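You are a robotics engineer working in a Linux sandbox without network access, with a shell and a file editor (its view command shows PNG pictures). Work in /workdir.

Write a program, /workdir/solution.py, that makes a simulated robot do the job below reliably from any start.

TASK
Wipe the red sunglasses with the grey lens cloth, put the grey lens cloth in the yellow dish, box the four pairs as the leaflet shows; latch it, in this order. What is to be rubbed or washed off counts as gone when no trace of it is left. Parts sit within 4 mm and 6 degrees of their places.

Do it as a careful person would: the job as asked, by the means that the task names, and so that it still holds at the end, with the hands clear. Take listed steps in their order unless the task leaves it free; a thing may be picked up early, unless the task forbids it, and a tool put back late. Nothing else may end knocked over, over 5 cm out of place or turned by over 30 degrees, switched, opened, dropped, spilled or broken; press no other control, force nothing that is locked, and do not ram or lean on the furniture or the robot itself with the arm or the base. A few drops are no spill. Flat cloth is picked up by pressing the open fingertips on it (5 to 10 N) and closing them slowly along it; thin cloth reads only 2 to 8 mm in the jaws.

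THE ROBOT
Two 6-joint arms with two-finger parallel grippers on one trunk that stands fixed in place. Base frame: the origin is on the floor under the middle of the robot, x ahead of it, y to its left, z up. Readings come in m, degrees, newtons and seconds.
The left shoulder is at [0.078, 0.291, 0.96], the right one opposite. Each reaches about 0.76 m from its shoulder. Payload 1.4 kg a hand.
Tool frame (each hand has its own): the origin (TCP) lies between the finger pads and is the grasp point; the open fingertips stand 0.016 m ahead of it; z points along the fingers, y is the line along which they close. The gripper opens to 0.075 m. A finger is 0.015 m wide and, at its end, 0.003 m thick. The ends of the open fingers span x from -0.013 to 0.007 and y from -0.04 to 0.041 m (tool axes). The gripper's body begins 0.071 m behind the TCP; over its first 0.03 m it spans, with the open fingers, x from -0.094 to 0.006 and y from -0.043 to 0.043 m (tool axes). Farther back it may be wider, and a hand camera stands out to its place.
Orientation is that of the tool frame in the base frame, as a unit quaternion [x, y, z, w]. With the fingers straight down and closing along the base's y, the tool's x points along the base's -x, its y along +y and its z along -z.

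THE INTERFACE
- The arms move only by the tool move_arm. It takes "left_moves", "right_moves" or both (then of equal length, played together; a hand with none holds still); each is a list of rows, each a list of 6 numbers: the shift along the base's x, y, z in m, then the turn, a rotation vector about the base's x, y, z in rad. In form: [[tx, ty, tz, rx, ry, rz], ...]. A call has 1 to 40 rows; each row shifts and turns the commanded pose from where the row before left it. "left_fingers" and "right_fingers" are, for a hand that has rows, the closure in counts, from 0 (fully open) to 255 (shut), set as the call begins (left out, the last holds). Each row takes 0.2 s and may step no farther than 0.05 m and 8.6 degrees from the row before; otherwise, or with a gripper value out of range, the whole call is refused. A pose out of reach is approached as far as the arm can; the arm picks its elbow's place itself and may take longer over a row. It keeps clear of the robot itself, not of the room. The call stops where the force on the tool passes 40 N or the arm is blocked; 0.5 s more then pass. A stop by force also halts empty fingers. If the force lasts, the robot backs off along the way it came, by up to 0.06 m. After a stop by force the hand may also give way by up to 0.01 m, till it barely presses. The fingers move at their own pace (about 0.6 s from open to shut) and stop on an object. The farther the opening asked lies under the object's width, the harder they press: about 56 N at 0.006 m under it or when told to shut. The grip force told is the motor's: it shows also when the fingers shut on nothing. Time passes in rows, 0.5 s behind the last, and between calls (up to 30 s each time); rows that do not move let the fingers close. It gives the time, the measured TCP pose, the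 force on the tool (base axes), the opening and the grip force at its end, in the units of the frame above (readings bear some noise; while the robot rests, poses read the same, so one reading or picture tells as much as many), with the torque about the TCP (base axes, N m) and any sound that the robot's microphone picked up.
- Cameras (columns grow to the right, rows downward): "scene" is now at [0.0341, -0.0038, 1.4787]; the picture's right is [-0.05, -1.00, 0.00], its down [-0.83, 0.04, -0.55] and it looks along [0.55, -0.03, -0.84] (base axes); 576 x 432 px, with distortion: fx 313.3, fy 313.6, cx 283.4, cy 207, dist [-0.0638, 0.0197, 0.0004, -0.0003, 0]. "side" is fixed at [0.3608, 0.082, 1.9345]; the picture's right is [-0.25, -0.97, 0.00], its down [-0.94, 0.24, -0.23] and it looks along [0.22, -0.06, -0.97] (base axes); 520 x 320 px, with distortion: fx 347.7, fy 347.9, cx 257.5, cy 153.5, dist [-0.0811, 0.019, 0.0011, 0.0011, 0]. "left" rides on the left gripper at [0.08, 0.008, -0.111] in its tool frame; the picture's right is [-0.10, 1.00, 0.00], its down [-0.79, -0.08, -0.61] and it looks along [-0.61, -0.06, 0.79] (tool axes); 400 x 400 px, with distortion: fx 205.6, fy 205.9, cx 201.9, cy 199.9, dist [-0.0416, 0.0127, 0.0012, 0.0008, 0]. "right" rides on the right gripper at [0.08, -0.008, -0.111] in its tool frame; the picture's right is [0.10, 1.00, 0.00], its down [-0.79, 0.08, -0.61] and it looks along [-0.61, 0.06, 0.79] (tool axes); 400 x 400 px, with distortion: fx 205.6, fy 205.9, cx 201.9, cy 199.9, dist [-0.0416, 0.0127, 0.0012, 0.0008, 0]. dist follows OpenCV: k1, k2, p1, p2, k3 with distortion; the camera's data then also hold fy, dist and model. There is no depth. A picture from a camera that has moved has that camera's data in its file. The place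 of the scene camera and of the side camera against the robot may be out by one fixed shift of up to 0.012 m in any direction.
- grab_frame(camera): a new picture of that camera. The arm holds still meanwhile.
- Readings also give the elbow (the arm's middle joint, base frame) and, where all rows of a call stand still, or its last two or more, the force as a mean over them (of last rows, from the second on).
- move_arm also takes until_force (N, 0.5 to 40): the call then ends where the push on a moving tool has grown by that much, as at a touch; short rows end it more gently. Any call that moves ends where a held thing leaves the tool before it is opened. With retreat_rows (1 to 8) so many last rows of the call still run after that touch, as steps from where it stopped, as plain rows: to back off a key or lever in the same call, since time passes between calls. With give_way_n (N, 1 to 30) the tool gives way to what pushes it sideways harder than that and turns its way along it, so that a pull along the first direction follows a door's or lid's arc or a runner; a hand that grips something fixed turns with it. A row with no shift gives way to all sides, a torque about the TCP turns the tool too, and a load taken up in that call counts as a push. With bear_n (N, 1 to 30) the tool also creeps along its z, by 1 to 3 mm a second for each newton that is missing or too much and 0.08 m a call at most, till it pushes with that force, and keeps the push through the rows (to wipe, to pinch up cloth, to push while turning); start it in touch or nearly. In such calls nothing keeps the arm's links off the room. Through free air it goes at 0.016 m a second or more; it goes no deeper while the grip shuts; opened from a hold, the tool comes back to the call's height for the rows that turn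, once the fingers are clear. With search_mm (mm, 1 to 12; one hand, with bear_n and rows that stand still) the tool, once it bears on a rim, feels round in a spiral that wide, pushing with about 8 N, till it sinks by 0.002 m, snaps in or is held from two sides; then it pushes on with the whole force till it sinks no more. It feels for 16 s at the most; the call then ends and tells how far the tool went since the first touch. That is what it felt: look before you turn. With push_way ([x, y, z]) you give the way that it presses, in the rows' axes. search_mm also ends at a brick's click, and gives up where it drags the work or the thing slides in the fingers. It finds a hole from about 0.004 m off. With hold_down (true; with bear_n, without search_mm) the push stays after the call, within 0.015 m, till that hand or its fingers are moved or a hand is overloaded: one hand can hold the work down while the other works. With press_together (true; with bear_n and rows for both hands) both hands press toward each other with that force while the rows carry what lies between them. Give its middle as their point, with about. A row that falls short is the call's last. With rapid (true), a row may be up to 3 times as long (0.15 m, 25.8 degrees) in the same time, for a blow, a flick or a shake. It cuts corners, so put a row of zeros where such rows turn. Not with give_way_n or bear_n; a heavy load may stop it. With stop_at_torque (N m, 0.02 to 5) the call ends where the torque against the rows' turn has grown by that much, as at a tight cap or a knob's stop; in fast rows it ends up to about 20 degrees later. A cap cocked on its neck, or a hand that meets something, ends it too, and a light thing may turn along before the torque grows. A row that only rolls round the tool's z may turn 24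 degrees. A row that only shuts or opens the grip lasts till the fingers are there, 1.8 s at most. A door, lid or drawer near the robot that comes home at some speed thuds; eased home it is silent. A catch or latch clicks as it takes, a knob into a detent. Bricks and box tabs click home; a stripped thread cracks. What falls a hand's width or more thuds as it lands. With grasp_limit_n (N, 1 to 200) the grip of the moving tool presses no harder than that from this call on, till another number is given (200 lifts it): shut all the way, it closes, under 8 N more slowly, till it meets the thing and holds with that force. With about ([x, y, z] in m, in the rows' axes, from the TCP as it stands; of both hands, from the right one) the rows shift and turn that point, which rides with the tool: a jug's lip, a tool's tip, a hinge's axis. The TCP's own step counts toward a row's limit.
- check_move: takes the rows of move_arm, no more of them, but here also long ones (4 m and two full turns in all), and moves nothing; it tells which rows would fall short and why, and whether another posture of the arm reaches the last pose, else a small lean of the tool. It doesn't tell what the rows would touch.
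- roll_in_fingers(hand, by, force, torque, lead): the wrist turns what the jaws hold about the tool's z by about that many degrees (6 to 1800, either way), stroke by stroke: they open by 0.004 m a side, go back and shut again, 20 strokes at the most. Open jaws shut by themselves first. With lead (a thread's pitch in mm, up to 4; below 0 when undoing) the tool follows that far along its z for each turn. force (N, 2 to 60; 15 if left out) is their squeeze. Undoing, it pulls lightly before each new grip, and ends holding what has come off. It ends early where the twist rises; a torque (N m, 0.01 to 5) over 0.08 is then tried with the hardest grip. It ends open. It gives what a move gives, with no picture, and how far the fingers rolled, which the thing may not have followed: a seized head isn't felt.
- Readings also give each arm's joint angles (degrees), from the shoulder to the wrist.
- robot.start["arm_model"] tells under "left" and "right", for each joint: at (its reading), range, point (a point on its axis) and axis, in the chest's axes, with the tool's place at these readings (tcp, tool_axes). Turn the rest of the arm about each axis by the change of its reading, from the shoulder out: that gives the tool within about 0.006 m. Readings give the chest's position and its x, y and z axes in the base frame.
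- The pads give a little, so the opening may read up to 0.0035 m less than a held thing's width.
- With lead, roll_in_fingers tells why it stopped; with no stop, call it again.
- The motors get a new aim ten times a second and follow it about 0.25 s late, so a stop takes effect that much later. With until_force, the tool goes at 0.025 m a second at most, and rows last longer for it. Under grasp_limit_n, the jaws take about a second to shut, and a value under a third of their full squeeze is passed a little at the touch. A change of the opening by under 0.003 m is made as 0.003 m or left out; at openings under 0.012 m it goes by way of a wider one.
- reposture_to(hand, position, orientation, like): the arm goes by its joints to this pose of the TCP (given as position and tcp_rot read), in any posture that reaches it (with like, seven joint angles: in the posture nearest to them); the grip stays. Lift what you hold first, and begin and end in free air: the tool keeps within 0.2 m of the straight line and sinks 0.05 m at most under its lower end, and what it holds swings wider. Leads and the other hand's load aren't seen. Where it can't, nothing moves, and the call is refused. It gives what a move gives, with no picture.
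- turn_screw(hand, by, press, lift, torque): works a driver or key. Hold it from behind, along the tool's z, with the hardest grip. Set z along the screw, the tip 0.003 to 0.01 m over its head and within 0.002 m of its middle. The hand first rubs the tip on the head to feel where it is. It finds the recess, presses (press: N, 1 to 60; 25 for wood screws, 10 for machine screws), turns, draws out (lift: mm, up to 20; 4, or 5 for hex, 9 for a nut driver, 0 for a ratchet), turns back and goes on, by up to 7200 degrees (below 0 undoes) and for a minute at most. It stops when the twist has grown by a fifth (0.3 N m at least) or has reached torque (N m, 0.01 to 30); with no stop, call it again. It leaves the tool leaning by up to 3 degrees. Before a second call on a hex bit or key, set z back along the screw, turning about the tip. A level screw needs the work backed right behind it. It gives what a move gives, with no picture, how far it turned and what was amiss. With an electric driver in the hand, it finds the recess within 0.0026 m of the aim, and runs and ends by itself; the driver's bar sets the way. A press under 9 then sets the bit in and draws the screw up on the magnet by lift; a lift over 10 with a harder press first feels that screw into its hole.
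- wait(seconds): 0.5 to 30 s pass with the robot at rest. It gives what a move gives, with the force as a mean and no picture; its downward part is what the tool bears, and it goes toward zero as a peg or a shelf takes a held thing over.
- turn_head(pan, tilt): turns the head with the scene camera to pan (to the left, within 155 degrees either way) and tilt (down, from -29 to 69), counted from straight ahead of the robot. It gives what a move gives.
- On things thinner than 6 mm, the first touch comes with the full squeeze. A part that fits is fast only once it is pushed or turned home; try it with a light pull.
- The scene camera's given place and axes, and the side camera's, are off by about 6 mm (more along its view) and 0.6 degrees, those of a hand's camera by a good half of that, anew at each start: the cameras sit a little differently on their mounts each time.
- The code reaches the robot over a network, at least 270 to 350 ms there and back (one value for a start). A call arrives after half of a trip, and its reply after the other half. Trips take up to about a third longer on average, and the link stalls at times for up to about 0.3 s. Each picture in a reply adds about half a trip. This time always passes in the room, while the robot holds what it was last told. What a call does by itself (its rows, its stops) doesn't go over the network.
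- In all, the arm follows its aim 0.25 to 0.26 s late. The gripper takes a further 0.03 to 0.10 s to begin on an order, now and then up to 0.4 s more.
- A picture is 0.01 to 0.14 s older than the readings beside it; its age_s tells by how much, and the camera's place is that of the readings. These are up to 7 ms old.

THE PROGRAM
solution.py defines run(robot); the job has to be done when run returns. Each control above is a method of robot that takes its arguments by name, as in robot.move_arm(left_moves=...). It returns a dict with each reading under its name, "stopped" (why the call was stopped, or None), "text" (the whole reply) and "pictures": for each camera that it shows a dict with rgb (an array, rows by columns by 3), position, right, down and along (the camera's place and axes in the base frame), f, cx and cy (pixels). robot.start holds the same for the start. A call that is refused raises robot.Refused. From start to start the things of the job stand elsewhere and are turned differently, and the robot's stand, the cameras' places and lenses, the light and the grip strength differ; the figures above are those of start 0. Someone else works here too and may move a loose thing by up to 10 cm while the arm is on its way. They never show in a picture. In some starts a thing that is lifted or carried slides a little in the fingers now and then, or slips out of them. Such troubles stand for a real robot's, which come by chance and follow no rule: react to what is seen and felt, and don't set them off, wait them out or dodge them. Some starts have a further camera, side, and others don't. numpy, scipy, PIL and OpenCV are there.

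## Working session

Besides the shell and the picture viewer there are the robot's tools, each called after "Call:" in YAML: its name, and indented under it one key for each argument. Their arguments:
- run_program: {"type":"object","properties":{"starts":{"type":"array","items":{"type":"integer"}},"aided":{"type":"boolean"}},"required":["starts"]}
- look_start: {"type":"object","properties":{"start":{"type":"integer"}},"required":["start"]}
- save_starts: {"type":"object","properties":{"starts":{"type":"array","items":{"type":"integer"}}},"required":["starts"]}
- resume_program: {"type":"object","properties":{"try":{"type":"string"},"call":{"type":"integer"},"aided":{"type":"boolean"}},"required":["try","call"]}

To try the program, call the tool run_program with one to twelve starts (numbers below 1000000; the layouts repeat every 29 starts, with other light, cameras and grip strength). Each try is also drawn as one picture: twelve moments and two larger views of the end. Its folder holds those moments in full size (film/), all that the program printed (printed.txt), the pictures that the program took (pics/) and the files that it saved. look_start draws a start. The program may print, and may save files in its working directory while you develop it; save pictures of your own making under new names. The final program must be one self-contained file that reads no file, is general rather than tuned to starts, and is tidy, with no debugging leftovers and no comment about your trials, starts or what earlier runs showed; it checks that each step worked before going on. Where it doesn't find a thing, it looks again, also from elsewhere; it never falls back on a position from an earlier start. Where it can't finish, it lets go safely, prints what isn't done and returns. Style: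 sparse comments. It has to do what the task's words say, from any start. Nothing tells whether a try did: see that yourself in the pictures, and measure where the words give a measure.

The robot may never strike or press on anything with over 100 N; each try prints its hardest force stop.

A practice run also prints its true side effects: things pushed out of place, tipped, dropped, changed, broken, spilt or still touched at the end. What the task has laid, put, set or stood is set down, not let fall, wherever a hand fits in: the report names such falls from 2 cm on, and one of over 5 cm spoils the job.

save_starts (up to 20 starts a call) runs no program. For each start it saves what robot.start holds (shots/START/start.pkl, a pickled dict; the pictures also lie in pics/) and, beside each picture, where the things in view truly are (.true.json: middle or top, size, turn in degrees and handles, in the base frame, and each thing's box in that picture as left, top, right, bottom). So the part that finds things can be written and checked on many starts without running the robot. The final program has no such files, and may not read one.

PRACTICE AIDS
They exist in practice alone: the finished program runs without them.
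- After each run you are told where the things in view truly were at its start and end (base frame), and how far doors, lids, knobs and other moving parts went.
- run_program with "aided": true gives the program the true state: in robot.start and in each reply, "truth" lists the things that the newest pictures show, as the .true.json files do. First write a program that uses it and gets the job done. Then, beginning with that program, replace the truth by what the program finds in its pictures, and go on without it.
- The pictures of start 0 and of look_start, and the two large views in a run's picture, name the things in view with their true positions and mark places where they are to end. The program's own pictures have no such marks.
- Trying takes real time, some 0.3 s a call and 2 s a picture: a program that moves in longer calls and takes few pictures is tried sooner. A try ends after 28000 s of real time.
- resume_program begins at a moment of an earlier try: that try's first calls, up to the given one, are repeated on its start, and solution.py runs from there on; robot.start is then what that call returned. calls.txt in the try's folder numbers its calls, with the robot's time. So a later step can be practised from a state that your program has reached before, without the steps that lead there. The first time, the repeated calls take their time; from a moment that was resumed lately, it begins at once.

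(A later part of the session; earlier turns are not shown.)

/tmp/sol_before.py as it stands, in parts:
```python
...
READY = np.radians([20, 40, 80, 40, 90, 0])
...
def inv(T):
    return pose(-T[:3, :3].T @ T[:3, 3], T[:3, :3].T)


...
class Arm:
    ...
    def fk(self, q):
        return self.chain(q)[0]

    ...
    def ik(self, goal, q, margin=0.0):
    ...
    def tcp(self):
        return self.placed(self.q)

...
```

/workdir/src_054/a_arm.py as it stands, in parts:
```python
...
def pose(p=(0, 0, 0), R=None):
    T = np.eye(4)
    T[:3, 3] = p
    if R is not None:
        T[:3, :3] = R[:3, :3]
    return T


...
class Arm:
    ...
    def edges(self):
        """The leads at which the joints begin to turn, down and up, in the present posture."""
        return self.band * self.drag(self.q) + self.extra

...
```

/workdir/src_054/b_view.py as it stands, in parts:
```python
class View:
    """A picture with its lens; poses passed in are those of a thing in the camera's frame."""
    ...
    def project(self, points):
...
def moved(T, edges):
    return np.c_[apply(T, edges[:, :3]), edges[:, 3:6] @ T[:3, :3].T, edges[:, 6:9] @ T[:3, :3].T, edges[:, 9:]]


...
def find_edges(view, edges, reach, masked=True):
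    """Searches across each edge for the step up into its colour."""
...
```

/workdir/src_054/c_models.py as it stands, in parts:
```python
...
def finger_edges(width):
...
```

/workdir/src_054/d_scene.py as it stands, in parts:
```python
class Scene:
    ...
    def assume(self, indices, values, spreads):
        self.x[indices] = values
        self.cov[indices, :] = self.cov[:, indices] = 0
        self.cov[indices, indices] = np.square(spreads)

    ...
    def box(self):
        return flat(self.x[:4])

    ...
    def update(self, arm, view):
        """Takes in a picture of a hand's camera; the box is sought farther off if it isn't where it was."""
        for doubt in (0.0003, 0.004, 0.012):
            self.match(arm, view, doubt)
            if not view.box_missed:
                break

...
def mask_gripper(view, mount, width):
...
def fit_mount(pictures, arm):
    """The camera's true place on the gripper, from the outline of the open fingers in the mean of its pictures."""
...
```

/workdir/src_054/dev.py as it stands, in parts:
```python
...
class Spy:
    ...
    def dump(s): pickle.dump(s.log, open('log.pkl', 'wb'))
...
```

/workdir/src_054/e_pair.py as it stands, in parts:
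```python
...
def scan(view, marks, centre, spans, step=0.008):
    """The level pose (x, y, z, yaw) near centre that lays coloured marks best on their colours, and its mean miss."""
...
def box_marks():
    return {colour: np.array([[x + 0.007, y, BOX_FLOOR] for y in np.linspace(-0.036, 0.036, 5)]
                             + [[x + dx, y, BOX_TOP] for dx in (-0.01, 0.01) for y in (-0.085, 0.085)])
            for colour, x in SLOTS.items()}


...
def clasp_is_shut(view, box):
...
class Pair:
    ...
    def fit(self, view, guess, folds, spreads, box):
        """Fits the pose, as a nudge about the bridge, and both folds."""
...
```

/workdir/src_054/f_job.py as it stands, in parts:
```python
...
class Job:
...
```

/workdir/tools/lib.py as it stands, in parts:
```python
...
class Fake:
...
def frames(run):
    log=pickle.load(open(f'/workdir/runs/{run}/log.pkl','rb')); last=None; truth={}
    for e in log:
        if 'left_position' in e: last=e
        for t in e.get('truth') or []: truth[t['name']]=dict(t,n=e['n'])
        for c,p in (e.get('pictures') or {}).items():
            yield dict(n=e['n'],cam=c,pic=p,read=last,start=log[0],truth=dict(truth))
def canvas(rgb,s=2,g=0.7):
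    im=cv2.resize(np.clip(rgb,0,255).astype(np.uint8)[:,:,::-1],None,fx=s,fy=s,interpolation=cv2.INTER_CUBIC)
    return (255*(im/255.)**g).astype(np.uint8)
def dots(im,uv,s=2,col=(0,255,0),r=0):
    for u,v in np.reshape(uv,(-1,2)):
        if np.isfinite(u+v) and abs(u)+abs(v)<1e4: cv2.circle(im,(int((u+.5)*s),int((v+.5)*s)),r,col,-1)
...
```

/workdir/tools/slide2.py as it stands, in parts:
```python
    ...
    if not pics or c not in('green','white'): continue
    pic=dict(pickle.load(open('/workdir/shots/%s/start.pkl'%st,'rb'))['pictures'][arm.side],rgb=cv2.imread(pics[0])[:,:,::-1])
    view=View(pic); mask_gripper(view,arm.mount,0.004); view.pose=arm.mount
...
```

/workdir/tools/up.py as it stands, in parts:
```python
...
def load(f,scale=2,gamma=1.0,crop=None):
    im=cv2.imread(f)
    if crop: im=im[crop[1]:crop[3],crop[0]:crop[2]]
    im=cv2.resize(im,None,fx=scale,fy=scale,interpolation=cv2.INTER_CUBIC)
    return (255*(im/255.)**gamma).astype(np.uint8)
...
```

```bash
cd /workdir && cat src/a_arm.py
```

```text
from contextlib import suppress
from functools import partial
from itertools import product

import cv2
import numpy as np
from scipy import ndimage
from scipy.optimize import least_squares  #D
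from scipy.spatial.transform import Rotation

UP = np.array([0.0, 0.0, 1.0])
JOINTS = [0, 1, 3, 4, 5, 6]
OPEN, EMPTY = 0.075, 0.0006
READY = np.radians([20, 40, 80, 40, 90, 0])
WRIST = np.array([-0.0445, 0.0, -0.168])
STIFFNESS = np.array([80.0, 80.0, 80.0, 10.0, 10.0, 10.0])
SCATTER = np.radians([0.1, 0.13, 0.3, 0.16, 0.11, 0.25])
PLAY = np.radians([0.17, 0.13, 0.03, 0.05, 0.09, 0.06])
STRETCHES = np.radians([76, 68, 58, 46])


class Failed(Exception):
    pass


def rot(v):
    return cv2.Rodrigues(np.asarray(v, float))[0]


def rotvec(R):
    return Rotation.from_matrix(R[:3, :3]).as_rotvec()


def pose(p=(0, 0, 0), R=None):
    T = np.eye(4)
    T[:3, 3] = p
    if R is not None:
        T[:3, :3] = R[:3, :3]
    return T


def shift(x=0.0, y=0.0, z=0.0):
    return pose((x, y, z))


def turn(axis, degrees):
    return pose(R=rot(np.eye(3)["xyz".index(axis)] * np.radians(degrees)))


def inv(T):
    return pose(-T[:3, :3].T @ T[:3, 3], T[:3, :3].T)


def apply(T, points):
    return np.asarray(points, float) @ T[:3, :3].T + T[:3, 3]


def hand(p, yaw=0.0, pitch=0.0, spin=0.0):
    """Fingers down, leaned by pitch toward the heading yaw, then spun about their own axis."""
    return pose(p) @ turn("z", yaw) @ turn("y", -pitch) @ turn("z", spin) @ turn("y", 180)


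def blend(A, B, s):
    return pose(A[:3, 3] + s * (B[:3, 3] - A[:3, 3]), rot(s * rotvec(B[:3, :3] @ A[:3, :3].T)) @ A[:3, :3])


def gap(A, B):
    """Shift and rotation vector that lead from pose A to pose B."""
    return np.r_[B[:3, 3] - A[:3, 3], rotvec(B[:3, :3] @ A[:3, :3].T)]


def norm(v):
    return float(np.linalg.norm(v))


def displaced(T, error):
    return pose(T[:3, 3] + error[:3], rot(error[3:6]) @ T[:3, :3])


def weights(T, point):
    """Turns a small gap of the pose T into the miss of one of its points, with height and turn counting less."""
    lever = np.cross(np.eye(3), T[:3, :3] @ point).T
    return np.diag([1, 1, 0.6, 0.04, 0.04, 0.04]) @ np.block([[np.eye(3), lever], [np.zeros((3, 3)), np.eye(3)]])


class Arm:
    """One arm, commanded through its joints so that their friction can be led."""

    def __init__(self, robot, side):
        self.robot, self.side, self.sign = robot, side, 1 if side == "left" else -1
        self.other, self.mount, self.held, self.adrift = None, None, None, False
        model = robot.start["arm_model"][side]
        chest = pose(robot.start["chest position"], np.array(robot.start["chest axes"]).T)
        self.points = apply(chest, model["point"])[JOINTS]
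        axes = (np.array(model["axis"]) @ chest[:3, :3].T)[JOINTS]
        self.axes = axes / np.linalg.norm(axes, axis=1)[:, None]
        self.zero = np.radians(model["at"])[JOINTS]
        self.limits = np.radians(model["range"])[JOINTS]
        self.limits[2, 0] = np.radians(18)
        self.tool = chest @ pose(model["tcp"], Rotation.from_matrix(np.array(model["tool_axes"]).T).as_matrix())
        self.band = np.radians([[-0.52, -1.6, -1.5, -1.4, -1.05, -0.85], [0.55, 1.2, 0.8, 1.4, 1.05, 0.85]])
        self.way, self.extra = np.zeros(6), np.zeros((2, 6))
        self.command, self.q = self.motors(robot.start)
        self.q_command = self.ik(self.command, self.q)[0]
        self.read(robot.start)
        self.flaw = np.zeros(self.flaws(self.q).shape[1])

    def chain(self, q):
        T, points, axes = np.eye(4), [], []
        for p, a, angle in zip(self.points, self.axes, q - self.zero):
            points.append(apply(T, p))
            axes.append(T[:3, :3] @ a)
            R = rot(a * angle)
            T = T @ pose(p - R @ p, R)
        return T @ self.tool, np.array(points), np.array(axes)

    def fk(self, q):
        return self.chain(q)[0]

    def jacobian(self, q):
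        T, points, axes = self.chain(q)
        return T, np.r_[np.cross(axes, T[:3, 3] - points).T, axes.T]

    def ik(self, goal, q, margin=0.0):
        weight = np.array([1, 1, 1, 0.1, 0.1, 0.1])
        for _ in range(50):
            T, J = self.jacobian(q)
            e, J = gap(T, goal) * weight, J * weight[:, None]
            if norm(e) < 2e-5:
                break
            step = np.linalg.solve(J.T @ J + 1e-5 * np.eye(6), J.T @ e)
            q = np.clip(q + step * min(1, 0.3 / np.abs(step).max()), self.limits[:, 0] + margin, self.limits[:, 1] - margin)
        return q, norm(e)

    def flaws(self, q):
        """How each unknown error of the arm, of unit spread, moves the true tool off the read one."""
        T, J = self.jacobian(q)
        columns = [J * [0.015, 0.015, 0.02, 0.035, 0.035, 0.035], J * 0.006 * np.sin(2 * q), J * 0.006 * np.cos(2 * q)]
        for frame, length, angle in ((pose(self.points[0]), 0.006, 0.02), (T, 0.002, 0.008)):
            axes = frame[:3, :3]
            columns += [length * np.r_[axes, np.zeros((3, 3))], angle * np.r_[np.cross(axes.T, T[:3, 3] - frame[:3, 3]).T, axes]]
        columns += [np.eye(6)[:, [0, 1, 5]] * [0.014, 0.014, 0.02] * max(0, bend - q[2]) for bend in STRETCHES]
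        return np.concatenate(columns, axis=1)

    def placed(self, q):
        return displaced(self.fk(q), self.flaws(q) @ self.flaw)

    @property
    def tcp(self):
        return self.placed(self.q)

    def solve(self, goal, q):
        """Joint readings at which the true tool is at the goal."""
        error = self.flaws(q) @ self.flaw
        for share in (1, 0.5, 0.5, 0):
            q, miss = self.ik(displaced(goal, -error), q, 0.05)
            error += share * (self.flaws(q) @ self.flaw - error)
        return q, miss

    def reaches(self, goal, elbow=45):
        q, miss = self.solve(goal, READY)
        return miss < 0.001 and q[2] > np.radians(elbow) and (np.abs(q[[3, 5]]) < np.radians([78, 112])).all()

    def bulge(self, q):
        """Rim of the wrist motor's housing, in the tool frame."""
        T, points, _ = self.chain(q)
        out = unit(apply(inv(T), points[4]) - WRIST)
        angle = np.linspace(0, 2 * np.pi, 20)[:, None]
        return WRIST + 0.093 * out + 0.032 * (np.cos(angle) * UP + np.sin(angle) * np.cross(out, UP))

    def motors(self, reply):
        read = pose(reply[self.side + "_position"], Rotation.from_quat(reply[self.side + "_tcp_rot"]).as_matrix())
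        q = np.radians(reply[self.side + "_joint angles"])[JOINTS]
        T, J = self.jacobian(q)
        weight = np.array([8, 8, 8, 0.6, 0.6, 0.6])
        J = J * weight[:, None]
        return read, q + np.linalg.solve(J.T @ J + np.eye(6), J.T @ (gap(T, read) * weight))

    def read(self, reply):
        """The links trail their motors by the play of the gears."""
        q = self.motors(reply)[1]
        low, high = self.band * self.drag(q)
        pull = (2 * (self.q_command - q) - low - high) / (high - low - 2 * PLAY)
        self.q = q - PLAY * np.clip(np.clip((q - self.q) / PLAY, 2 * pull - 1, 2 * pull + 1), -1, 1)
        self.force = np.array(reply[self.side + "_contact_force"])  #D
        self.width = reply[self.side + "_grip_width"]

    def send(self, commands, hold=0, width=None, **options):
        rows = []
        for q in commands:
            goal = self.fk(q)
            step = gap(self.command, goal)
            n = int(max(norm(step[:3]) / 0.048, norm(step[3:]) / 0.145)) + 1
            rows += [(step / n).tolist()] * n
            self.command, self.q_command = goal, q
        rows += [[0.0] * 6] * hold
        if width is not None:
            options[self.side + "_fingers"] = int(round(255 * (1 - width / OPEN)))
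        for i in range(0, len(rows), 40):
            reply = self.robot.move_arm(**{self.side + "_moves": rows[i:i + 40]}, **options)
            self.read(reply)
            self.other.read(reply)
            if reply["stopped"] or "out of reach" in reply["text"]:
                self.command, self.q_command, self.way = self.fk(self.q), self.q, np.zeros(6)
                self.adrift = self.other.adrift = True
                raise Failed(reply["stopped"] or "the %s arm fell short" % self.side)
            if any(arm.held and arm.width < EMPTY for arm in (self, self.other)):
                raise Failed("a hand has lost what it held")

    def resync(self):
        """Finds the command again after a stop, from where the joints rest when led both ways."""
        middle, lags = self.q, []
        for q in (middle + 0.04, middle - 0.04, middle + 0.04):
            self.follow(np.linspace(self.q, q, 4)[1:], learn=False)
            lags.append(self.q - q)
        P('resync', self.side, np.degrees(lags).round(2))  #D
        self.q_command = self.q_command + np.mean(lags[1:], axis=0)
        self.command, self.adrift = self.fk(self.q_command), False

    def drag(self, q):
        """Friction of each joint as a share of its band; the shoulder's grows with the reach."""
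        _, points, axes = self.chain(q)
        lever = abs(np.cross(axes[1], points[2:].mean(0) - points[1])[2])
        return np.array([1, 0.19 + 3.1 * lever, 1, 1, 1, 1])

    def follow(self, path, hold=3, learn=True, **options):
        commands, last = [], self.q
        lead, run = self.q_command - self.q, np.zeros(6)
        for q in path:
            moving = np.abs(q - last) > np.radians(0.08)
            way = np.where(moving, np.sign(q - last), self.way)
            turned = way != self.way
            run = np.where(turned, 0, run) + np.abs(q - last) * moving
            edge = np.where(way > 0, self.band[1], self.band[0]) * self.drag(q)
            lead = np.where(turned | (run > np.radians(2)), 0.95 * edge, lead)
            self.way, last = way, np.where(moving, q, last)
            commands.append(np.clip(last + lead, self.limits[:, 0] + 0.02, self.limits[:, 1] - 0.02))
        self.send(commands, hold, **options)
        self.extra[:] = 0
        if learn and hold:
            for j in np.flatnonzero(run > np.radians(1)):
                k = int(self.way[j] > 0)
                lag = self.way[j] * np.clip(self.way[j] * (self.q_command[j] - self.q[j]), 0.002, 0.05)
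                self.band[k, j] += 0.2 * (lag / self.drag(self.q)[j] - self.band[k, j])
            self.note_lag(self.way * (run > np.radians(1)) * [0.2, 0.1, 0.7, 0.1, 0.1, 0.1])

    def edges(self):
        """The leads at which the joints begin to turn, down and up, in the present posture."""
        return self.band * self.drag(self.q) + self.extra

    def note_lag(self, way):
        low, high = self.edges()
        excess = np.abs(way) * (self.q_command - self.q - np.where(way > 0, high, low))
        self.extra = np.clip(self.extra + excess * np.where([way < 0, way > 0], 1, [0.5, 0, 0.6, 0.3, 0.5, 0]), -0.035, 0.035)

    def plan(self, goals, speed):
        path, start, q = [], self.tcp, self.q
        for goal in goals:
            step = gap(start, goal)
            n = int(max(norm(step[:3]), 0.22 * norm(step[3:])) / (0.2 * speed)) + 1
            for s in np.arange(1, n + 1) / n:
                q, miss = self.solve(blend(start, goal, s), q)
                path.append(q)
            start = goal
            if miss > max(0.003, 0.1 * speed):
                raise Failed("the %s hand can't reach %s" % (self.side, goal[:3, 3].round(2)))
        return path

    def go(self, *goals, within=None, speed=0.15, **options):
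        self.follow(self.plan(goals, speed), **options)
        if within:
            self.settle(goals[-1], within)

    def creep(self, goal, point=(0, 0, 0), speed=0.04, learn=True):
        """A short, exact move of a point of the tool. Each joint that turns adds scatter, so as few turn as will do."""
        start, step, weight = self.q, np.zeros(6), weights(goal, point)
        for _ in range(2):
            T = self.placed(start + step)
            J = weight @ np.array([gap(T, self.placed(start + step + bit)) for bit in 0.001 * np.eye(6)]).T / 0.001
            wanted = weight @ gap(T, goal) + J @ step
            steps = [free * np.linalg.lstsq(J * free, wanted, rcond=1e-6)[0] for free in np.array(list(product((0, 1), repeat=6)))]
            step = min(steps, key=lambda s: norm(J @ s - wanted) ** 2 + norm(J * (SCATTER * (s != 0) + 0.02 * np.abs(s))) ** 2)
        low, high = self.edges()
        middle, half = (low + high) / 2, (high - low) / 2
        room, self.way = np.maximum(half - 0.015, 0), np.sign(step)
        stiction = 1 + 0.2 * np.exp(-np.abs(step) / 0.015)
        lead = middle + np.where(step, self.way * half * stiction, np.clip(self.q_command - start - middle, -room, room))
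        self.send(start + lead + np.linspace(0, step, int(norm(gap(self.tcp, goal)[:3]) / (0.2 * speed)) + 2)[1:], 2)
        P('      creep', np.degrees(step).round(2), np.degrees(self.q - start - step).round(2), mm(weight @ gap(goal, self.tcp)))  #D
        if learn:
            self.note_lag(0.5 * np.where(np.abs(self.q - start) > 0.005, np.sign(self.q - start), self.way))

    def ease(self):
        """Takes the lead off the joints, so that the hand doesn't lurch when it lets go."""
        self.creep(self.tcp, learn=False)

    def lifted(self, goal, height):
        """The pose from which the shoulder alone lowers the tool onto the goal."""
        way = self.jacobian(self.q)[1][:, 1]
        return displaced(goal, way * height / way[2])

    def settle(self, goal, within, point=(0, 0, 0), slack=0.0):
        """Creeps till the point is at its goal, or up to slack higher or lower; tells whether it was there already."""
        for k in range(7):
            aim = self.lifted(goal, np.clip(apply(self.tcp, point)[2] - apply(goal, point)[2], -slack, slack))
            error = weights(aim, point) @ gap(aim, self.tcp)
            if norm(error[:3]) < within * (1 + k / 8) and norm(error[3:]) < 0.002:
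                break
            self.creep(aim if abs(error[2]) < within / 2 else goal, point)
        return k == 0

    def grip(self, width, hold=3, **options):
        self.send([], hold, width, **options)

    def load(self, force):
        """Joint lead that makes the tool push with this force."""
        return self.jacobian(self.q)[1][:3].T @ np.asarray(force, float) / STIFFNESS

    def push(self, force, rows=4, hold=2, **options):
        lead = self.load(force)
        way = np.clip(lead / 0.01, -1, 1)
        goal = self.q + lead + np.abs(way) * np.where(way > 0, self.band[1], self.band[0]) * self.drag(self.q)
        self.way = np.zeros(6)
        self.send(np.linspace(self.q_command, goal, rows + 1)[1:], hold, **options)
```

Call:
save_starts:
  starts: [61,67,68,69,70,73,75,79,1003,50021,271828,123453]

```text
shots/61: start.pkl, pics/000_scene.true.json, pics/000_right.true.json, pics/000_left.true.json, pics/000_side.true.json
shots/67: start.pkl, pics/000_scene.true.json, pics/000_right.true.json, pics/000_left.true.json, pics/000_side.true.json
shots/68: start.pkl, pics/000_scene.true.json, pics/000_right.true.json, pics/000_left.true.json, pics/000_side.true.json
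shots/69: start.pkl, pics/000_scene.true.json, pics/000_right.true.json, pics/000_left.true.json, pics/000_side.true.json
shots/70: start.pkl, pics/000_scene.true.json, pics/000_right.true.json, pics/000_left.true.json, pics/000_side.true.json
shots/73: start.pkl, pics/000_scene.true.json, pics/000_right.true.json, pics/000_left.true.json, pics/000_side.true.json
shots/75: start.pkl, pics/000_scene.true.json, pics/000_right.true.json, pics/000_left.true.json, pics/000_side.true.json
shots/79: start.pkl, pics/000_scene.true.json, pics/000_right.true.json, pics/000_left.true.json, pics/000_side.true.json
shots/1003: start.pkl, pics/000_scene.true.json, pics/000_right.true.json, pics/000_left.true.json, pics/000_side.true.json
shots/50021: start.pkl, pics/000_scene.true.json, pics/000_right.true.json, pics/000_left.true.json, pics/000_side.true.json
shots/271828: start.pkl, pics/000_scene.true.json, pics/000_right.true.json, pics/000_left.true.json, pics/000_side.true.json
shots/123453: start.pkl, pics/000_scene.true.json, pics/000_right.true.json, pics/000_left.true.json, pics/000_side.true.json
```

```bash
cd /workdir && cat tools/clasp2.py; cat tools/up.py; for d in runs/054_*; do echo $d $(ls $d/pics | wc -l) $(python3 -c "
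import json,glob
j=json.load(open(sorted(glob.glob('$d/pics/*_left.json'))[-1])); print(j['f'])"); done; ls runs/054_start73/pics/*.png | xargs -n1 basename | tr '\n' ' '; grep -h " clasp [0-9]" -A1 runs/0[45]*/out.txt | cut -c1-90 | grep -v '^--' | paste - - | tail -60
```

```text
from lib import *
import lib
P=lambda *a:None
for run in sorted(glob.glob('/workdir/runs/04[56]_*/state_step8.pkl')):
    run=run.split('/')[-2]
    n0,J=U(open('/workdir/runs/%s/state_step8.pkl'%run,'rb')).load()
    o=run
    for f in frames(run):
        if f['n']>n0 and f['cam']=='left':
            A=J.left; A.q=A.motors(f['read'])[1]; A.width=0
            v=View(f['pic']); mask_gripper(v,A.mount,0); v.pose=A.tcp@A.mount; J.scene.update(A,v)
            for tone in ((-.25,-.35,-.4),(-1,0,0),(-.8,0,-.4),(-1,.5,-.5)):
                TONES['dark']=tone
                s=clasp_is_shut(v,J.scene.box); o+=' %d/%.1f'%(v.fit.count,np.degrees(v.fit.x[3]))
            o+=' |'
    print(o)
import sys,cv2,numpy as np
# up.py out scale gamma [crop x0,y0,x1,y1] cols files...
def load(f,scale=2,gamma=1.0,crop=None):
    im=cv2.imread(f)
    if crop: im=im[crop[1]:crop[3],crop[0]:crop[2]]
    im=cv2.resize(im,None,fx=scale,fy=scale,interpolation=cv2.INTER_CUBIC)
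    return (255*(im/255.)**gamma).astype(np.uint8)
def grid(ims,cols,labels=None):
    h=max(i.shape[0] for i in ims); w=max(i.shape[1] for i in ims)
    rows=(len(ims)+cols-1)//cols
    out=np.zeros((h*rows,w*cols,3),np.uint8)
    for k,i in enumerate(ims):
        r,c=divmod(k,cols); out[r*h:r*h+i.shape[0],c*w:c*w+i.shape[1]]=i
        if labels: cv2.putText(out,str(labels[k]),(c*w+3,r*h+14),0,0.5,(0,255,255),1)
    return out
if __name__=='__main__':
    out,scale,gamma,crop,cols=sys.argv[1:6]
    crop=None if crop=='-' else [int(x) for x in crop.split(',')]
    fs=sys.argv[6:]
    cv2.imwrite(out,grid([load(f,float(scale),float(gamma),crop) for f in fs],int(cols),[ '/'.join(x for x in f.split('/') if x not in('pics','shots','tries'))[-28:] for f in fs]))
runs/054_start1003 206 205.6
runs/054_start123453 204 205.6
runs/054_start271828 198 205.6
runs/054_start50021 180 205.6
runs/054_start61 184 205.6
runs/054_start67 204 205.6
runs/054_start68 182 205.6
runs/054_start69 182 205.6
runs/054_start70 178 205.6
runs/054_start73 198 205.6
runs/054_start75 200 205.6
runs/054_start79 180 205.6
000_left.png 000_right.png 000_scene.png 000_side.png 004_scene.png 005_left.png 007_left.png 010_left.png 011_left.png 014_left.png 017_left.png 018_right.png 020_right.png 023_right.png 024_right.png 027_right.png 030_right.png 045_left.png 048_left.png 054_left.png 060_right.png 066_right.png 073_right.png 079_right.png 086_right.png 089_right.png 091_right.png 093_right.png 095_right.png 098_right.png 100_right.png 102_right.png 104_right.png 107_right.png 109_right.png 111_right.png 116_left.png 132_scene.png 134_left.png 144_right.png 146_right.png 154_right.png 157_left.png 162_left.png 167_left.png 173_right.png 175_right.png 177_right.png 179_right.png 189_right.png 192_left.png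 195_left.png 200_left.png 204_right.png 208_right.png 213_right.png 218_left.png 221_left.png 223_left.png 225_left.png 229_left.png 237_left.png 240_right.png 242_right.png 248_right.png 251_left.png 255_left.png 260_left.png 265_right.png 268_right.png 270_right.png 272_right.png 278_right.png 285_right.png 289_left.png 291_left.png 297_left.png 301_right.png 305_right.png 309_right.png 315_left.png 317_left.png 322_left.png 329_scene.png 331_left.png 334_left.png 336_left.png 343_left.png 347_right.png 352_left.png 354_left.png 356_left.png 358_left.png 360_left.png 370_left.png 373_left.png 381_scene.png 383_left.png 388_left.png 388 clasp 16/0.67	[-0.0002  0.001  -0.0001  0.1131] lid(0) -0.0 clasp(0) -0.0 box(0) ([0.438, 0.0, 0.769], -
207 clasp 18/0.75	[-0.0001  0.0019 -0.0001  0.1116] lid(0) -0.0 clasp(0) 0.0 box(0) ([0.437, 0.05, 0.769], -
212 clasp 21/0.88	[-0.0001  0.0013 -0.0001  0.1148] lid(0) -0.0 clasp(0) 0.0 box(0) ([0.437, 0.05, 0.769], -
217 clasp 17/0.71	[-0.0001  0.0013 -0.0001  0.1019] lid(0) -0.0 clasp(0) 0.0 box(0) ([0.437, 0.05, 0.769], -
229 clasp 20/0.83	[-0.0001  0.0015 -0.0001  0.1155] lid(0) -0.0 clasp(0) 0.1 box(0) ([0.437, 0.05, 0.769], -
234 clasp 19/0.79	[-0.0001  0.0012 -0.0001  0.1118] lid(0) -0.0 clasp(0) 0.0 box(0) ([0.437, 0.05, 0.769], -
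239 clasp 19/0.79	[-0.0002  0.0006 -0.0001  0.1048] lid(0) -0.0 clasp(0) 0.0 box(0) ([0.437, 0.05, 0.769], -
252 clasp 19/0.79	[-0.0001  0.0012 -0.0001  0.1144] lid(0) -0.0 clasp(0) -0.0 box(0) ([0.437, 0.05, 0.769], 
257 clasp 19/0.79	[-0.0001  0.0008 -0.0001  0.1126] lid(0) -0.0 clasp(0) 0.1 box(0) ([0.437, 0.05, 0.769], -
262 clasp 21/0.88	[-0.0001  0.0013 -0.0001  0.1136] lid(0) -0.0 clasp(0) 0.1 box(0) ([0.437, 0.05, 0.769], -
274 clasp 17/0.71	[-0.0001  0.0013 -0.0001  0.1091] lid(0) -0.0 clasp(0) -0.0 box(0) ([0.437, 0.05, 0.769], 
279 clasp 21/0.88	[-0.0001  0.001  -0.0001  0.1025] lid(0) -0.0 clasp(0) 0.0 box(0) ([0.438, 0.05, 0.769], -
285 clasp 18/0.75	[-0.      0.0011 -0.0001  0.1092] lid(0) -0.0 clasp(0) 0.0 box(0) ([0.438, 0.05, 0.769], -
219 clasp 17/0.71	[ 0.0001  0.0028 -0.0001  0.102 ] lid(0) -0.0 clasp(0) 0.5 box(0) ([0.487, 0.0, 0.769], -9
224 clasp 22/0.92	[ 0.      0.0022 -0.0001  0.1052] lid(0) -0.0 clasp(0) -0.0 box(0) ([0.487, 0.0, 0.769], -
229 clasp 21/0.88	[ 0.      0.0024 -0.0001  0.1039] lid(0) -0.0 clasp(0) -0.0 box(0) ([0.487, 0.0, 0.769], -
241 clasp 21/0.88	[ 0.      0.0024 -0.0001  0.0965] lid(0) -0.0 clasp(0) -0.0 box(0) ([0.487, 0.0, 0.769], -
246 clasp 20/0.83	[ 0.      0.0024 -0.0001  0.0989] lid(0) -0.0 clasp(0) 0.0 box(0) ([0.487, 0.0, 0.769], -9
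251 clasp 21/0.88	[-0.      0.0023 -0.0001  0.1128] lid(0) -0.0 clasp(0) 0.0 box(0) ([0.487, 0.0, 0.769], -9
263 clasp 16/0.67	[-0.      0.0018 -0.0001  0.1054] lid(0) -0.0 clasp(0) -0.0 box(0) ([0.487, 0.0, 0.769], -
268 clasp 20/0.83	[-0.      0.0022 -0.0001  0.1051] lid(0) -0.0 clasp(0) -0.0 box(0) ([0.487, 0.0, 0.769], -
273 clasp 21/0.88	[-0.      0.002  -0.0001  0.1059] lid(0) -0.0 clasp(0) 0.0 box(0) ([0.487, 0.0, 0.769], -9
286 clasp 20/0.83	[-0.0001  0.0013 -0.0001  0.1006] lid(0) -0.0 clasp(0) -0.0 box(0) ([0.487, 0.0, 0.769], -
293 clasp 20/0.83	[-0.      0.0018 -0.0001  0.1127] lid(0) -0.0 clasp(0) -0.0 box(0) ([0.487, 0.0, 0.769], -
298 clasp 19/0.79	[-0.0001  0.0015 -0.0001  0.1029] lid(0) -0.0 clasp(0) -0.0 box(0) ([0.487, 0.0, 0.769], -
254 clasp 23/0.96	[ 0.0003  0.0024 -0.      0.0105] lid(0) -0.0 clasp(0) -0.0 box(0) ([0.437, -0.1, 0.769], 
273 clasp 19/0.79	[ 0.0001  0.0018 -0.0001  0.0271] lid(0) -0.0 clasp(0) 1.3 box(0) ([0.487, -0.05, 0.769], 
203 clasp 23/0.96	[ 0.0001  0.002  -0.0001  0.0282] lid(0) -0.0 clasp(0) 2.0 box(0) ([0.487, 0.0, 0.769], -9
380 clasp 19/0.79	[ 0.      0.0011 -0.0001  0.0137] lid(0) -0.0 clasp(0) 0.0 box(0) ([0.437, -0.1, 0.769], -
408 clasp 20/0.83	[ 0.0002  0.0027 -0.0001  0.0104] lid(0) -0.0 clasp(0) 0.0 box(0) ([0.487, 0.0, 0.769], -9
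234 clasp 23/0.96	[ 0.0002  0.0023 -0.0001  0.0126] lid(0) -0.0 clasp(0) 0.5 box(0) ([0.487, 0.0, 0.769], -9
543 clasp 9/0.38	[-0.      0.0003 -0.      0.0299] lid(0) -0.0 clasp(0) 0.3 box(0) ([0.519, -0.047, 0.769],
548 clasp 9/0.38	[ 0.      0.0004 -0.      0.0234] lid(0) -0.0 clasp(0) 0.0 box(0) ([0.519, -0.047, 0.769],
553 clasp 13/0.54	[-0.      0.001  -0.      0.0389] lid(0) -0.0 clasp(0) 1.5 box(0) ([0.519, -0.047, 0.769],
567 clasp 9/0.38	[-0.     -0.0006  0.      0.0205] lid(0) -0.0 clasp(0) -0.0 box(0) ([0.519, -0.047, 0.769]
574 clasp 13/0.54	[-0.      0.0007 -0.      0.0106] lid(0) -0.0 clasp(0) -0.0 box(0) ([0.519, -0.047, 0.769]
580 clasp 14/0.58	[-0.      0.0011 -0.      0.0312] lid(0) -0.0 clasp(0) 1.0 box(0) ([0.519, -0.047, 0.769],
219 clasp 19/0.79	[ 0.0001  0.0012 -0.      0.0195] lid(0) -0.0 clasp(0) 0.0 box(0) ([0.437, 0.0, 0.769], -9
223 clasp 23/0.96	[ 0.0001  0.0016 -0.      0.019 ] lid(0) -0.0 clasp(0) 0.0 box(0) ([0.437, 0.05, 0.769], -
228 clasp 21/0.88	[ 0.0001  0.0021 -0.0001  0.0143] lid(0) -0.0 clasp(0) 0.0 box(0) ([0.486, -0.05, 0.769], 
258 clasp 21/0.88	[ 0.0002  0.0026 -0.     -0.0103] lid(0) -0.0 clasp(0) 0.0 box(0) ([0.485, -0.051, 0.769],
312 clasp 21/0.88	[ 0.0001  0.001  -0.      0.0132] lid(0) -0.0 clasp(0) 0.0 box(0) ([0.486, 0.0, 0.769], -9
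320 clasp 15/0.62	[ 0.0002  0.0021 -0.0001  0.015 ] lid(0) -0.0 clasp(0) 0.0 box(0) ([0.486, 0.0, 0.769], -9
313 clasp 23/0.96	[ 0.0001  0.0013 -0.      0.0169] lid(0) -0.0 clasp(0) 0.0 box(0) ([0.436, 0.05, 0.769], -
307 clasp 22/0.92	[ 0.      0.0013 -0.0001  0.0152] lid(0) -0.0 clasp(0) -0.0 box(0) ([0.486, 0.0, 0.769], -
310 clasp 20/0.83	[ 0.0001  0.0011 -0.      0.0075] lid(0) -0.0 clasp(0) 0.1 box(0) ([0.487, 0.0, 0.769], -9
309 clasp 20/0.83	[ 0.0001  0.0013 -0.0001  0.0166] lid(0) -0.0 clasp(0) 0.4 box(0) ([0.487, 0.0, 0.769], -9
357 clasp 22/0.92	[ 0.0002  0.0019 -0.0001  0.01  ] lid(0) -0.0 clasp(0) 0.0 box(0) ([0.487, -0.05, 0.769], 
319 clasp 23/0.96	[ 0.0002  0.0015 -0.      0.0008] lid(0) -0.0 clasp(0) 0.0 box(0) ([0.437, -0.101, 0.769],
424 clasp 19/0.79	[ 0.0001  0.0013 -0.      0.0065] lid(0) -0.0 clasp(0) -0.0 box(0) ([0.487, 0.0, 0.769], -
362 clasp 22/0.92	[ 0.0001  0.0014 -0.0001  0.005 ] lid(0) -0.0 clasp(0) -0.0 box(0) ([0.487, 0.0, 0.769], -
307 clasp 22/0.92	[ 0.0002  0.0027 -0.0001  0.0203] lid(0) -0.0 clasp(0) 0.3 box(0) ([0.487, 0.0, 0.769], -9
569 clasp 23/0.96	[ 0.0001  0.0017 -0.0001  0.0154] lid(0) -0.0 clasp(0) -0.0 box(0) ([0.486, 0.0, 0.769], -
313 clasp 23/0.96	[ 0.0001  0.0014 -0.      0.0171] lid(0) -0.0 clasp(0) 0.0 box(0) ([0.486, 0.0, 0.769], -9
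265 clasp 18/0.75	[ 0.0001  0.0013 -0.0001  0.0372] lid(0) -0.0 clasp(0) 1.1 box(0) ([0.487, 0.0, 0.769], -9
305 clasp 21/0.88	[ 0.0001  0.0012 -0.      0.0086] lid(0) -0.0 clasp(0) 0.0 box(0) ([0.437, 0.05, 0.769], -
345 clasp 21/0.88	[ 0.0001  0.002  -0.0001  0.006 ] lid(0) -0.0 clasp(0) -0.0 box(0) ([0.487, 0.0, 0.769], -
319 clasp 21/0.88	[ 0.0001  0.0011 -0.      0.0006] lid(0) -0.0 clasp(0) -0.0 box(0) ([0.437, -0.1, 0.769], 
322 clasp 21/0.88	[ 0.0002  0.0019 -0.      0.0209] lid(0) -0.0 clasp(0) 0.0 box(0) ([0.437, 0.05, 0.769], -
315 clasp 21/0.88	[ 0.0002  0.0016 -0.0001  0.0088] lid(0) -0.0 clasp(0) 0.1 box(0) ([0.486, -0.05, 0.769], 
```

```bash
cd /workdir && cat > tools/replay2.py <<'E'
# replays the scene filter over the pictures of an unaided run
from lib import *
import os
def load(f):
    j=json.load(open(f[:-4]+'.json')); j['rgb']=cv2.imread(f)[:,:,::-1].copy(); j['n']=int(os.path.basename(f)[:3]); j['cam']=os.path.basename(f)[4:-4]; return j
def width_of(pic,arm):
    v=View(pic); best=None
    for w in (0,.0035,.012,.03,.058,.075):
        e=moved(inv(arm.mount),finger_edges(w)); sh,fo,t,n=find_edges(v,e,2,False)
        c=(fo&(np.abs(((t-v.project(e[:,:3]))*n).sum(1))<1)).sum()
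        if best is None or c>best[0]: best=c,w
    return best[1]
def replay(run,quiet=True):
    st=pickle.load(open('/workdir/shots/%s/start.pkl'%run.split('start')[1],'rb'))
    J=Job(Fake(st)); pics=[load(f) for f in sorted(glob.glob('/workdir/runs/%s/pics/*.png'%run))]
    nom={a.side:inv(a.fk(a.q))@View(st['pictures'][a.side]).pose for a in J.arms}
    pics=[p for p in pics if p['n']]
    place,_=scan(View(pics[0]),box_marks(),[0.48,0,0.75,0],[0.16,0.28,0.56])
    J.scene.assume([0,1,3],place[[0,1,3]],[.012,.012,.03]); J.scene.assume([4,5,2,6],place,[.012,.012,.012,.03])
    first={a.side:[] for a in J.arms}
    for p in pics[1:]:
        if p['cam']=='scene':
            J.scene.shut=scan(View(p),box_marks(),J.scene.x[:4],[0.02,0.02,0.08])[1]>.5; continue
        A=getattr(J,p['cam']); A.q,miss=A.ik(View(p).pose@inv(nom[A.side]),READY)
        if A.mount is None:
            first[A.side].append(p)
            if len(first[A.side])<3: continue
            A.width=.075; A.mount=fit_mount(first[A.side],A)
        if A.tcp[2,3]>.96 or miss>.002: continue
        A.width=width_of(p,A); v=View(p); mask_gripper(v,A.mount,A.width); v.pose=A.tcp@A.mount
        import copy; before=(J.scene.x.copy(),J.scene.cov.copy(),v.pose)
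        J.scene.update(A,v); yield J,A,v,p,before
def drawn(v,s=2):
    im=canvas(v.rgb,s); uv=v.project(v.fit.edges[:,:3])
    dots(im,uv[v.fit.good],s,(0,255,0),1); dots(im,uv[v.fit.shown&~v.fit.good],s,(255,0,255),1); return im
if __name__=='__main__':
    run=sys.argv[1]; os.makedirs('/workdir/keep054/'+run,exist_ok=True); kept=[]
    for J,A,v,p,before in replay(run):
        o='%d %s w%.3f %d/%.2f box %d/%d=%.2f %s'%(p['n'],A.side,A.width,v.fit.count,v.fit.share,*v.fit.box,v.fit.box[0]/max(v.fit.box[1],1),'MISSED' if v.box_missed else '')
        cv2.imwrite('/workdir/keep054/%s/f%03d.jpg'%(run,p['n']),drawn(v))
        if J.scene.shut:
            s=clasp_is_shut(v,J.scene.box); o+=' clasp %s %d %.1f'%(s,v.fit.count,np.degrees(v.fit.x[3]))
            cv2.imwrite('/workdir/keep054/%s/c%03d.jpg'%(run,p['n']),drawn(v,6))
            kept.append((p,v.pose,J.scene.box,v.free))
        print(o)
    pickle.dump(kept,open('/workdir/keep054/%s/clasp.pkl'%run,'wb'))
E
nproc; cd tools; time (ls ../runs | grep ^054_ | xargs -P 6 -I{} sh -c 'OMP_NUM_THREADS=1 python3 replay2.py {} > ../keep054/{}.txt 2>&1'); grep -H "clasp\|mount\|Error" ../keep054/*.txt | sed 's#../keep054/054_##'; grep -H MISSED ../keep054/*.txt | sed 's#../keep054/054_##'
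```

```text
2
start1003.txt:mount 98 [  75.9    7.6 -107.9]
start1003.txt:mount 104 [  79.3   -3.9 -107. ]
start1003.txt:356 left w0.000 40/0.69 box 24/39=0.62  clasp False 4 -5.9
start1003.txt:362 left w0.000 48/0.76 box 27/41=0.66  clasp True 24 3.4
start1003.txt:368 left w0.000 45/0.73 box 25/41=0.61  clasp True 21 0.5
start1003.txt:374 left w0.000 46/0.75 box 26/40=0.65  clasp True 22 0.3
start1003.txt:381 left w0.000 41/0.72 box 30/38=0.79  clasp True 21 1.8
start1003.txt:388 left w0.000 46/0.78 box 27/40=0.68  clasp True 21 0.9
start1003.txt:394 left w0.000 47/0.78 box 28/41=0.68  clasp True 21 0.4
start1003.txt:400 left w0.000 47/0.78 box 28/40=0.70  clasp True 22 0.7
start1003.txt:405 left w0.000 48/0.79 box 28/40=0.70  clasp True 20 0.4
start1003.txt:413 left w0.000 46/0.78 box 30/40=0.75  clasp True 21 1.6
start1003.txt:418 left w0.000 47/0.80 box 28/40=0.70  clasp True 19 0.5
start123453.txt:mount 96 [  81.3    9.3 -113.8]
start123453.txt:mount 102 [  77.4   -8.6 -108.3]
start123453.txt:394 left w0.000 46/0.65 box 30/52=0.58  clasp False 3 0.5
start123453.txt:399 left w0.000 38/0.47 box 30/58=0.52  clasp True 21 -0.8
start271828.txt:mount 99 [  77.8    8.2 -103.4]
start271828.txt:mount 104 [  73.6   -8.6 -108.2]
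start271828.txt:381 left w0.000 44/0.67 box 25/44=0.57  clasp False 1 -0.8
start271828.txt:387 left w0.000 51/0.70 box 30/49=0.61  clasp True 16 0.2
start50021.txt:mount 101 [  81.9    8.9 -115. ]
start50021.txt:mount 101 [  76.5   -5.8 -112.2]
start50021.txt:343 left w0.000 48/0.66 box 32/53=0.60  clasp False 4 -6.1
start50021.txt:349 left w0.000 69/0.86 box 48/57=0.84  clasp True 18 0.4
start61.txt:mount 107 [  80.4   10.  -112.3]
start61.txt:mount 102 [  85.1   -7.5 -112. ]
start61.txt:345 left w0.000 57/0.74 box 41/58=0.71  clasp False 5 -5.1
start61.txt:351 left w0.000 67/0.83 box 46/60=0.77  clasp True 20 -0.1
start67.txt:mount 102 [  74.6    5.7 -111.1]
start67.txt:mount 105 [  77.7   -8.  -109.6]
start67.txt:397 left w0.000 42/0.72 box 27/40=0.68  clasp False 4 -5.4
start67.txt:402 left w0.000 17/0.27 box 17/42=0.40  clasp False 10 -6.3
start68.txt:mount 105 [  82.4    6.7 -115.8]
start68.txt:mount 99 [  77.7   -6.7 -113.8]
start68.txt:353 left w0.000 63/0.84 box 46/56=0.82  clasp False 6 -4.6
start68.txt:360 left w0.000 72/0.88 box 52/62=0.84  clasp True 20 0.4
start69.txt:mount 101 [  83.     9.1 -119.6]
start69.txt:mount 105 [  81.3   -8.3 -111.9]
start69.txt:350 left w0.000 65/0.86 box 50/58=0.86  clasp False 5 -5.0
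start69.txt:356 left w0.000 71/0.89 box 50/58=0.86  clasp True 19 0.6
start70.txt:mount 95 [  80.3    6.4 -113.7]
start70.txt:mount 106 [  77.8  -10.5 -108.8]
start70.txt:340 left w0.000 49/0.67 box 35/53=0.66  clasp False 4 -5.2
start70.txt:345 left w0.000 44/0.58 box 29/56=0.52  clasp True 20 0.2
start73.txt:mount 106 [  77.7    7.4 -106.1]
start73.txt:mount 102 [  78.3   -7.9 -109.9]
start73.txt:383 left w0.000 48/0.69 box 31/49=0.63  clasp False 5 -5.5
start73.txt:388 left w0.000 55/0.75 box 33/51=0.65  clasp True 19 0.1
start75.txt:mount 99 [  81.    10.9 -110.9]
start75.txt:mount 104 [  81.7   -6.3 -113.3]
start75.txt:378 left w0.000 57/0.78 box 40/53=0.75  clasp False 6 -5.9
start75.txt:383 left w0.000 68/0.83 box 47/60=0.78  clasp True 20 -0.6
start79.txt:mount 94 [  85.7    6.7 -118.2]
start79.txt:mount 108 [  79.    -5.3 -109.1]
start79.txt:351 left w0.000 65/0.81 box 46/59=0.78  clasp False 5 -4.7
start79.txt:356 left w0.000 73/0.88 box 52/62=0.84  clasp True 15 0.4
start271828.txt:359 left w0.004 56/0.31 box 25/142=0.18 MISSED
start67.txt:374 left w0.004 48/0.29 box 33/135=0.24 MISSED
start68.txt:330 left w0.004 82/0.47 box 66/158=0.42 MISSED
start73.txt:317 left w0.004 67/0.35 box 26/153=0.17 MISSED
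start73.txt:358 left w0.004 80/0.46 box 61/149=0.41 MISSED
start73.txt:360 left w0.004 83/0.48 box 62/148=0.42 MISSED
start79.txt:330 left w0.004 55/0.29 box 37/161=0.23 MISSED
real	0m47.402s
user	1m26.917s
sys	0m5.655s
```

```bash
cd /workdir/keep054 && python3 ../tools/up.py /tmp/m.png 0.8 1 - 3 054_start1003/f356.jpg 054_start1003/f362.jpg 054_start1003/f405.jpg 054_start67/f402.jpg 054_start123453/f399.jpg 054_start70/f345.jpg
```

```text
(no output)
```

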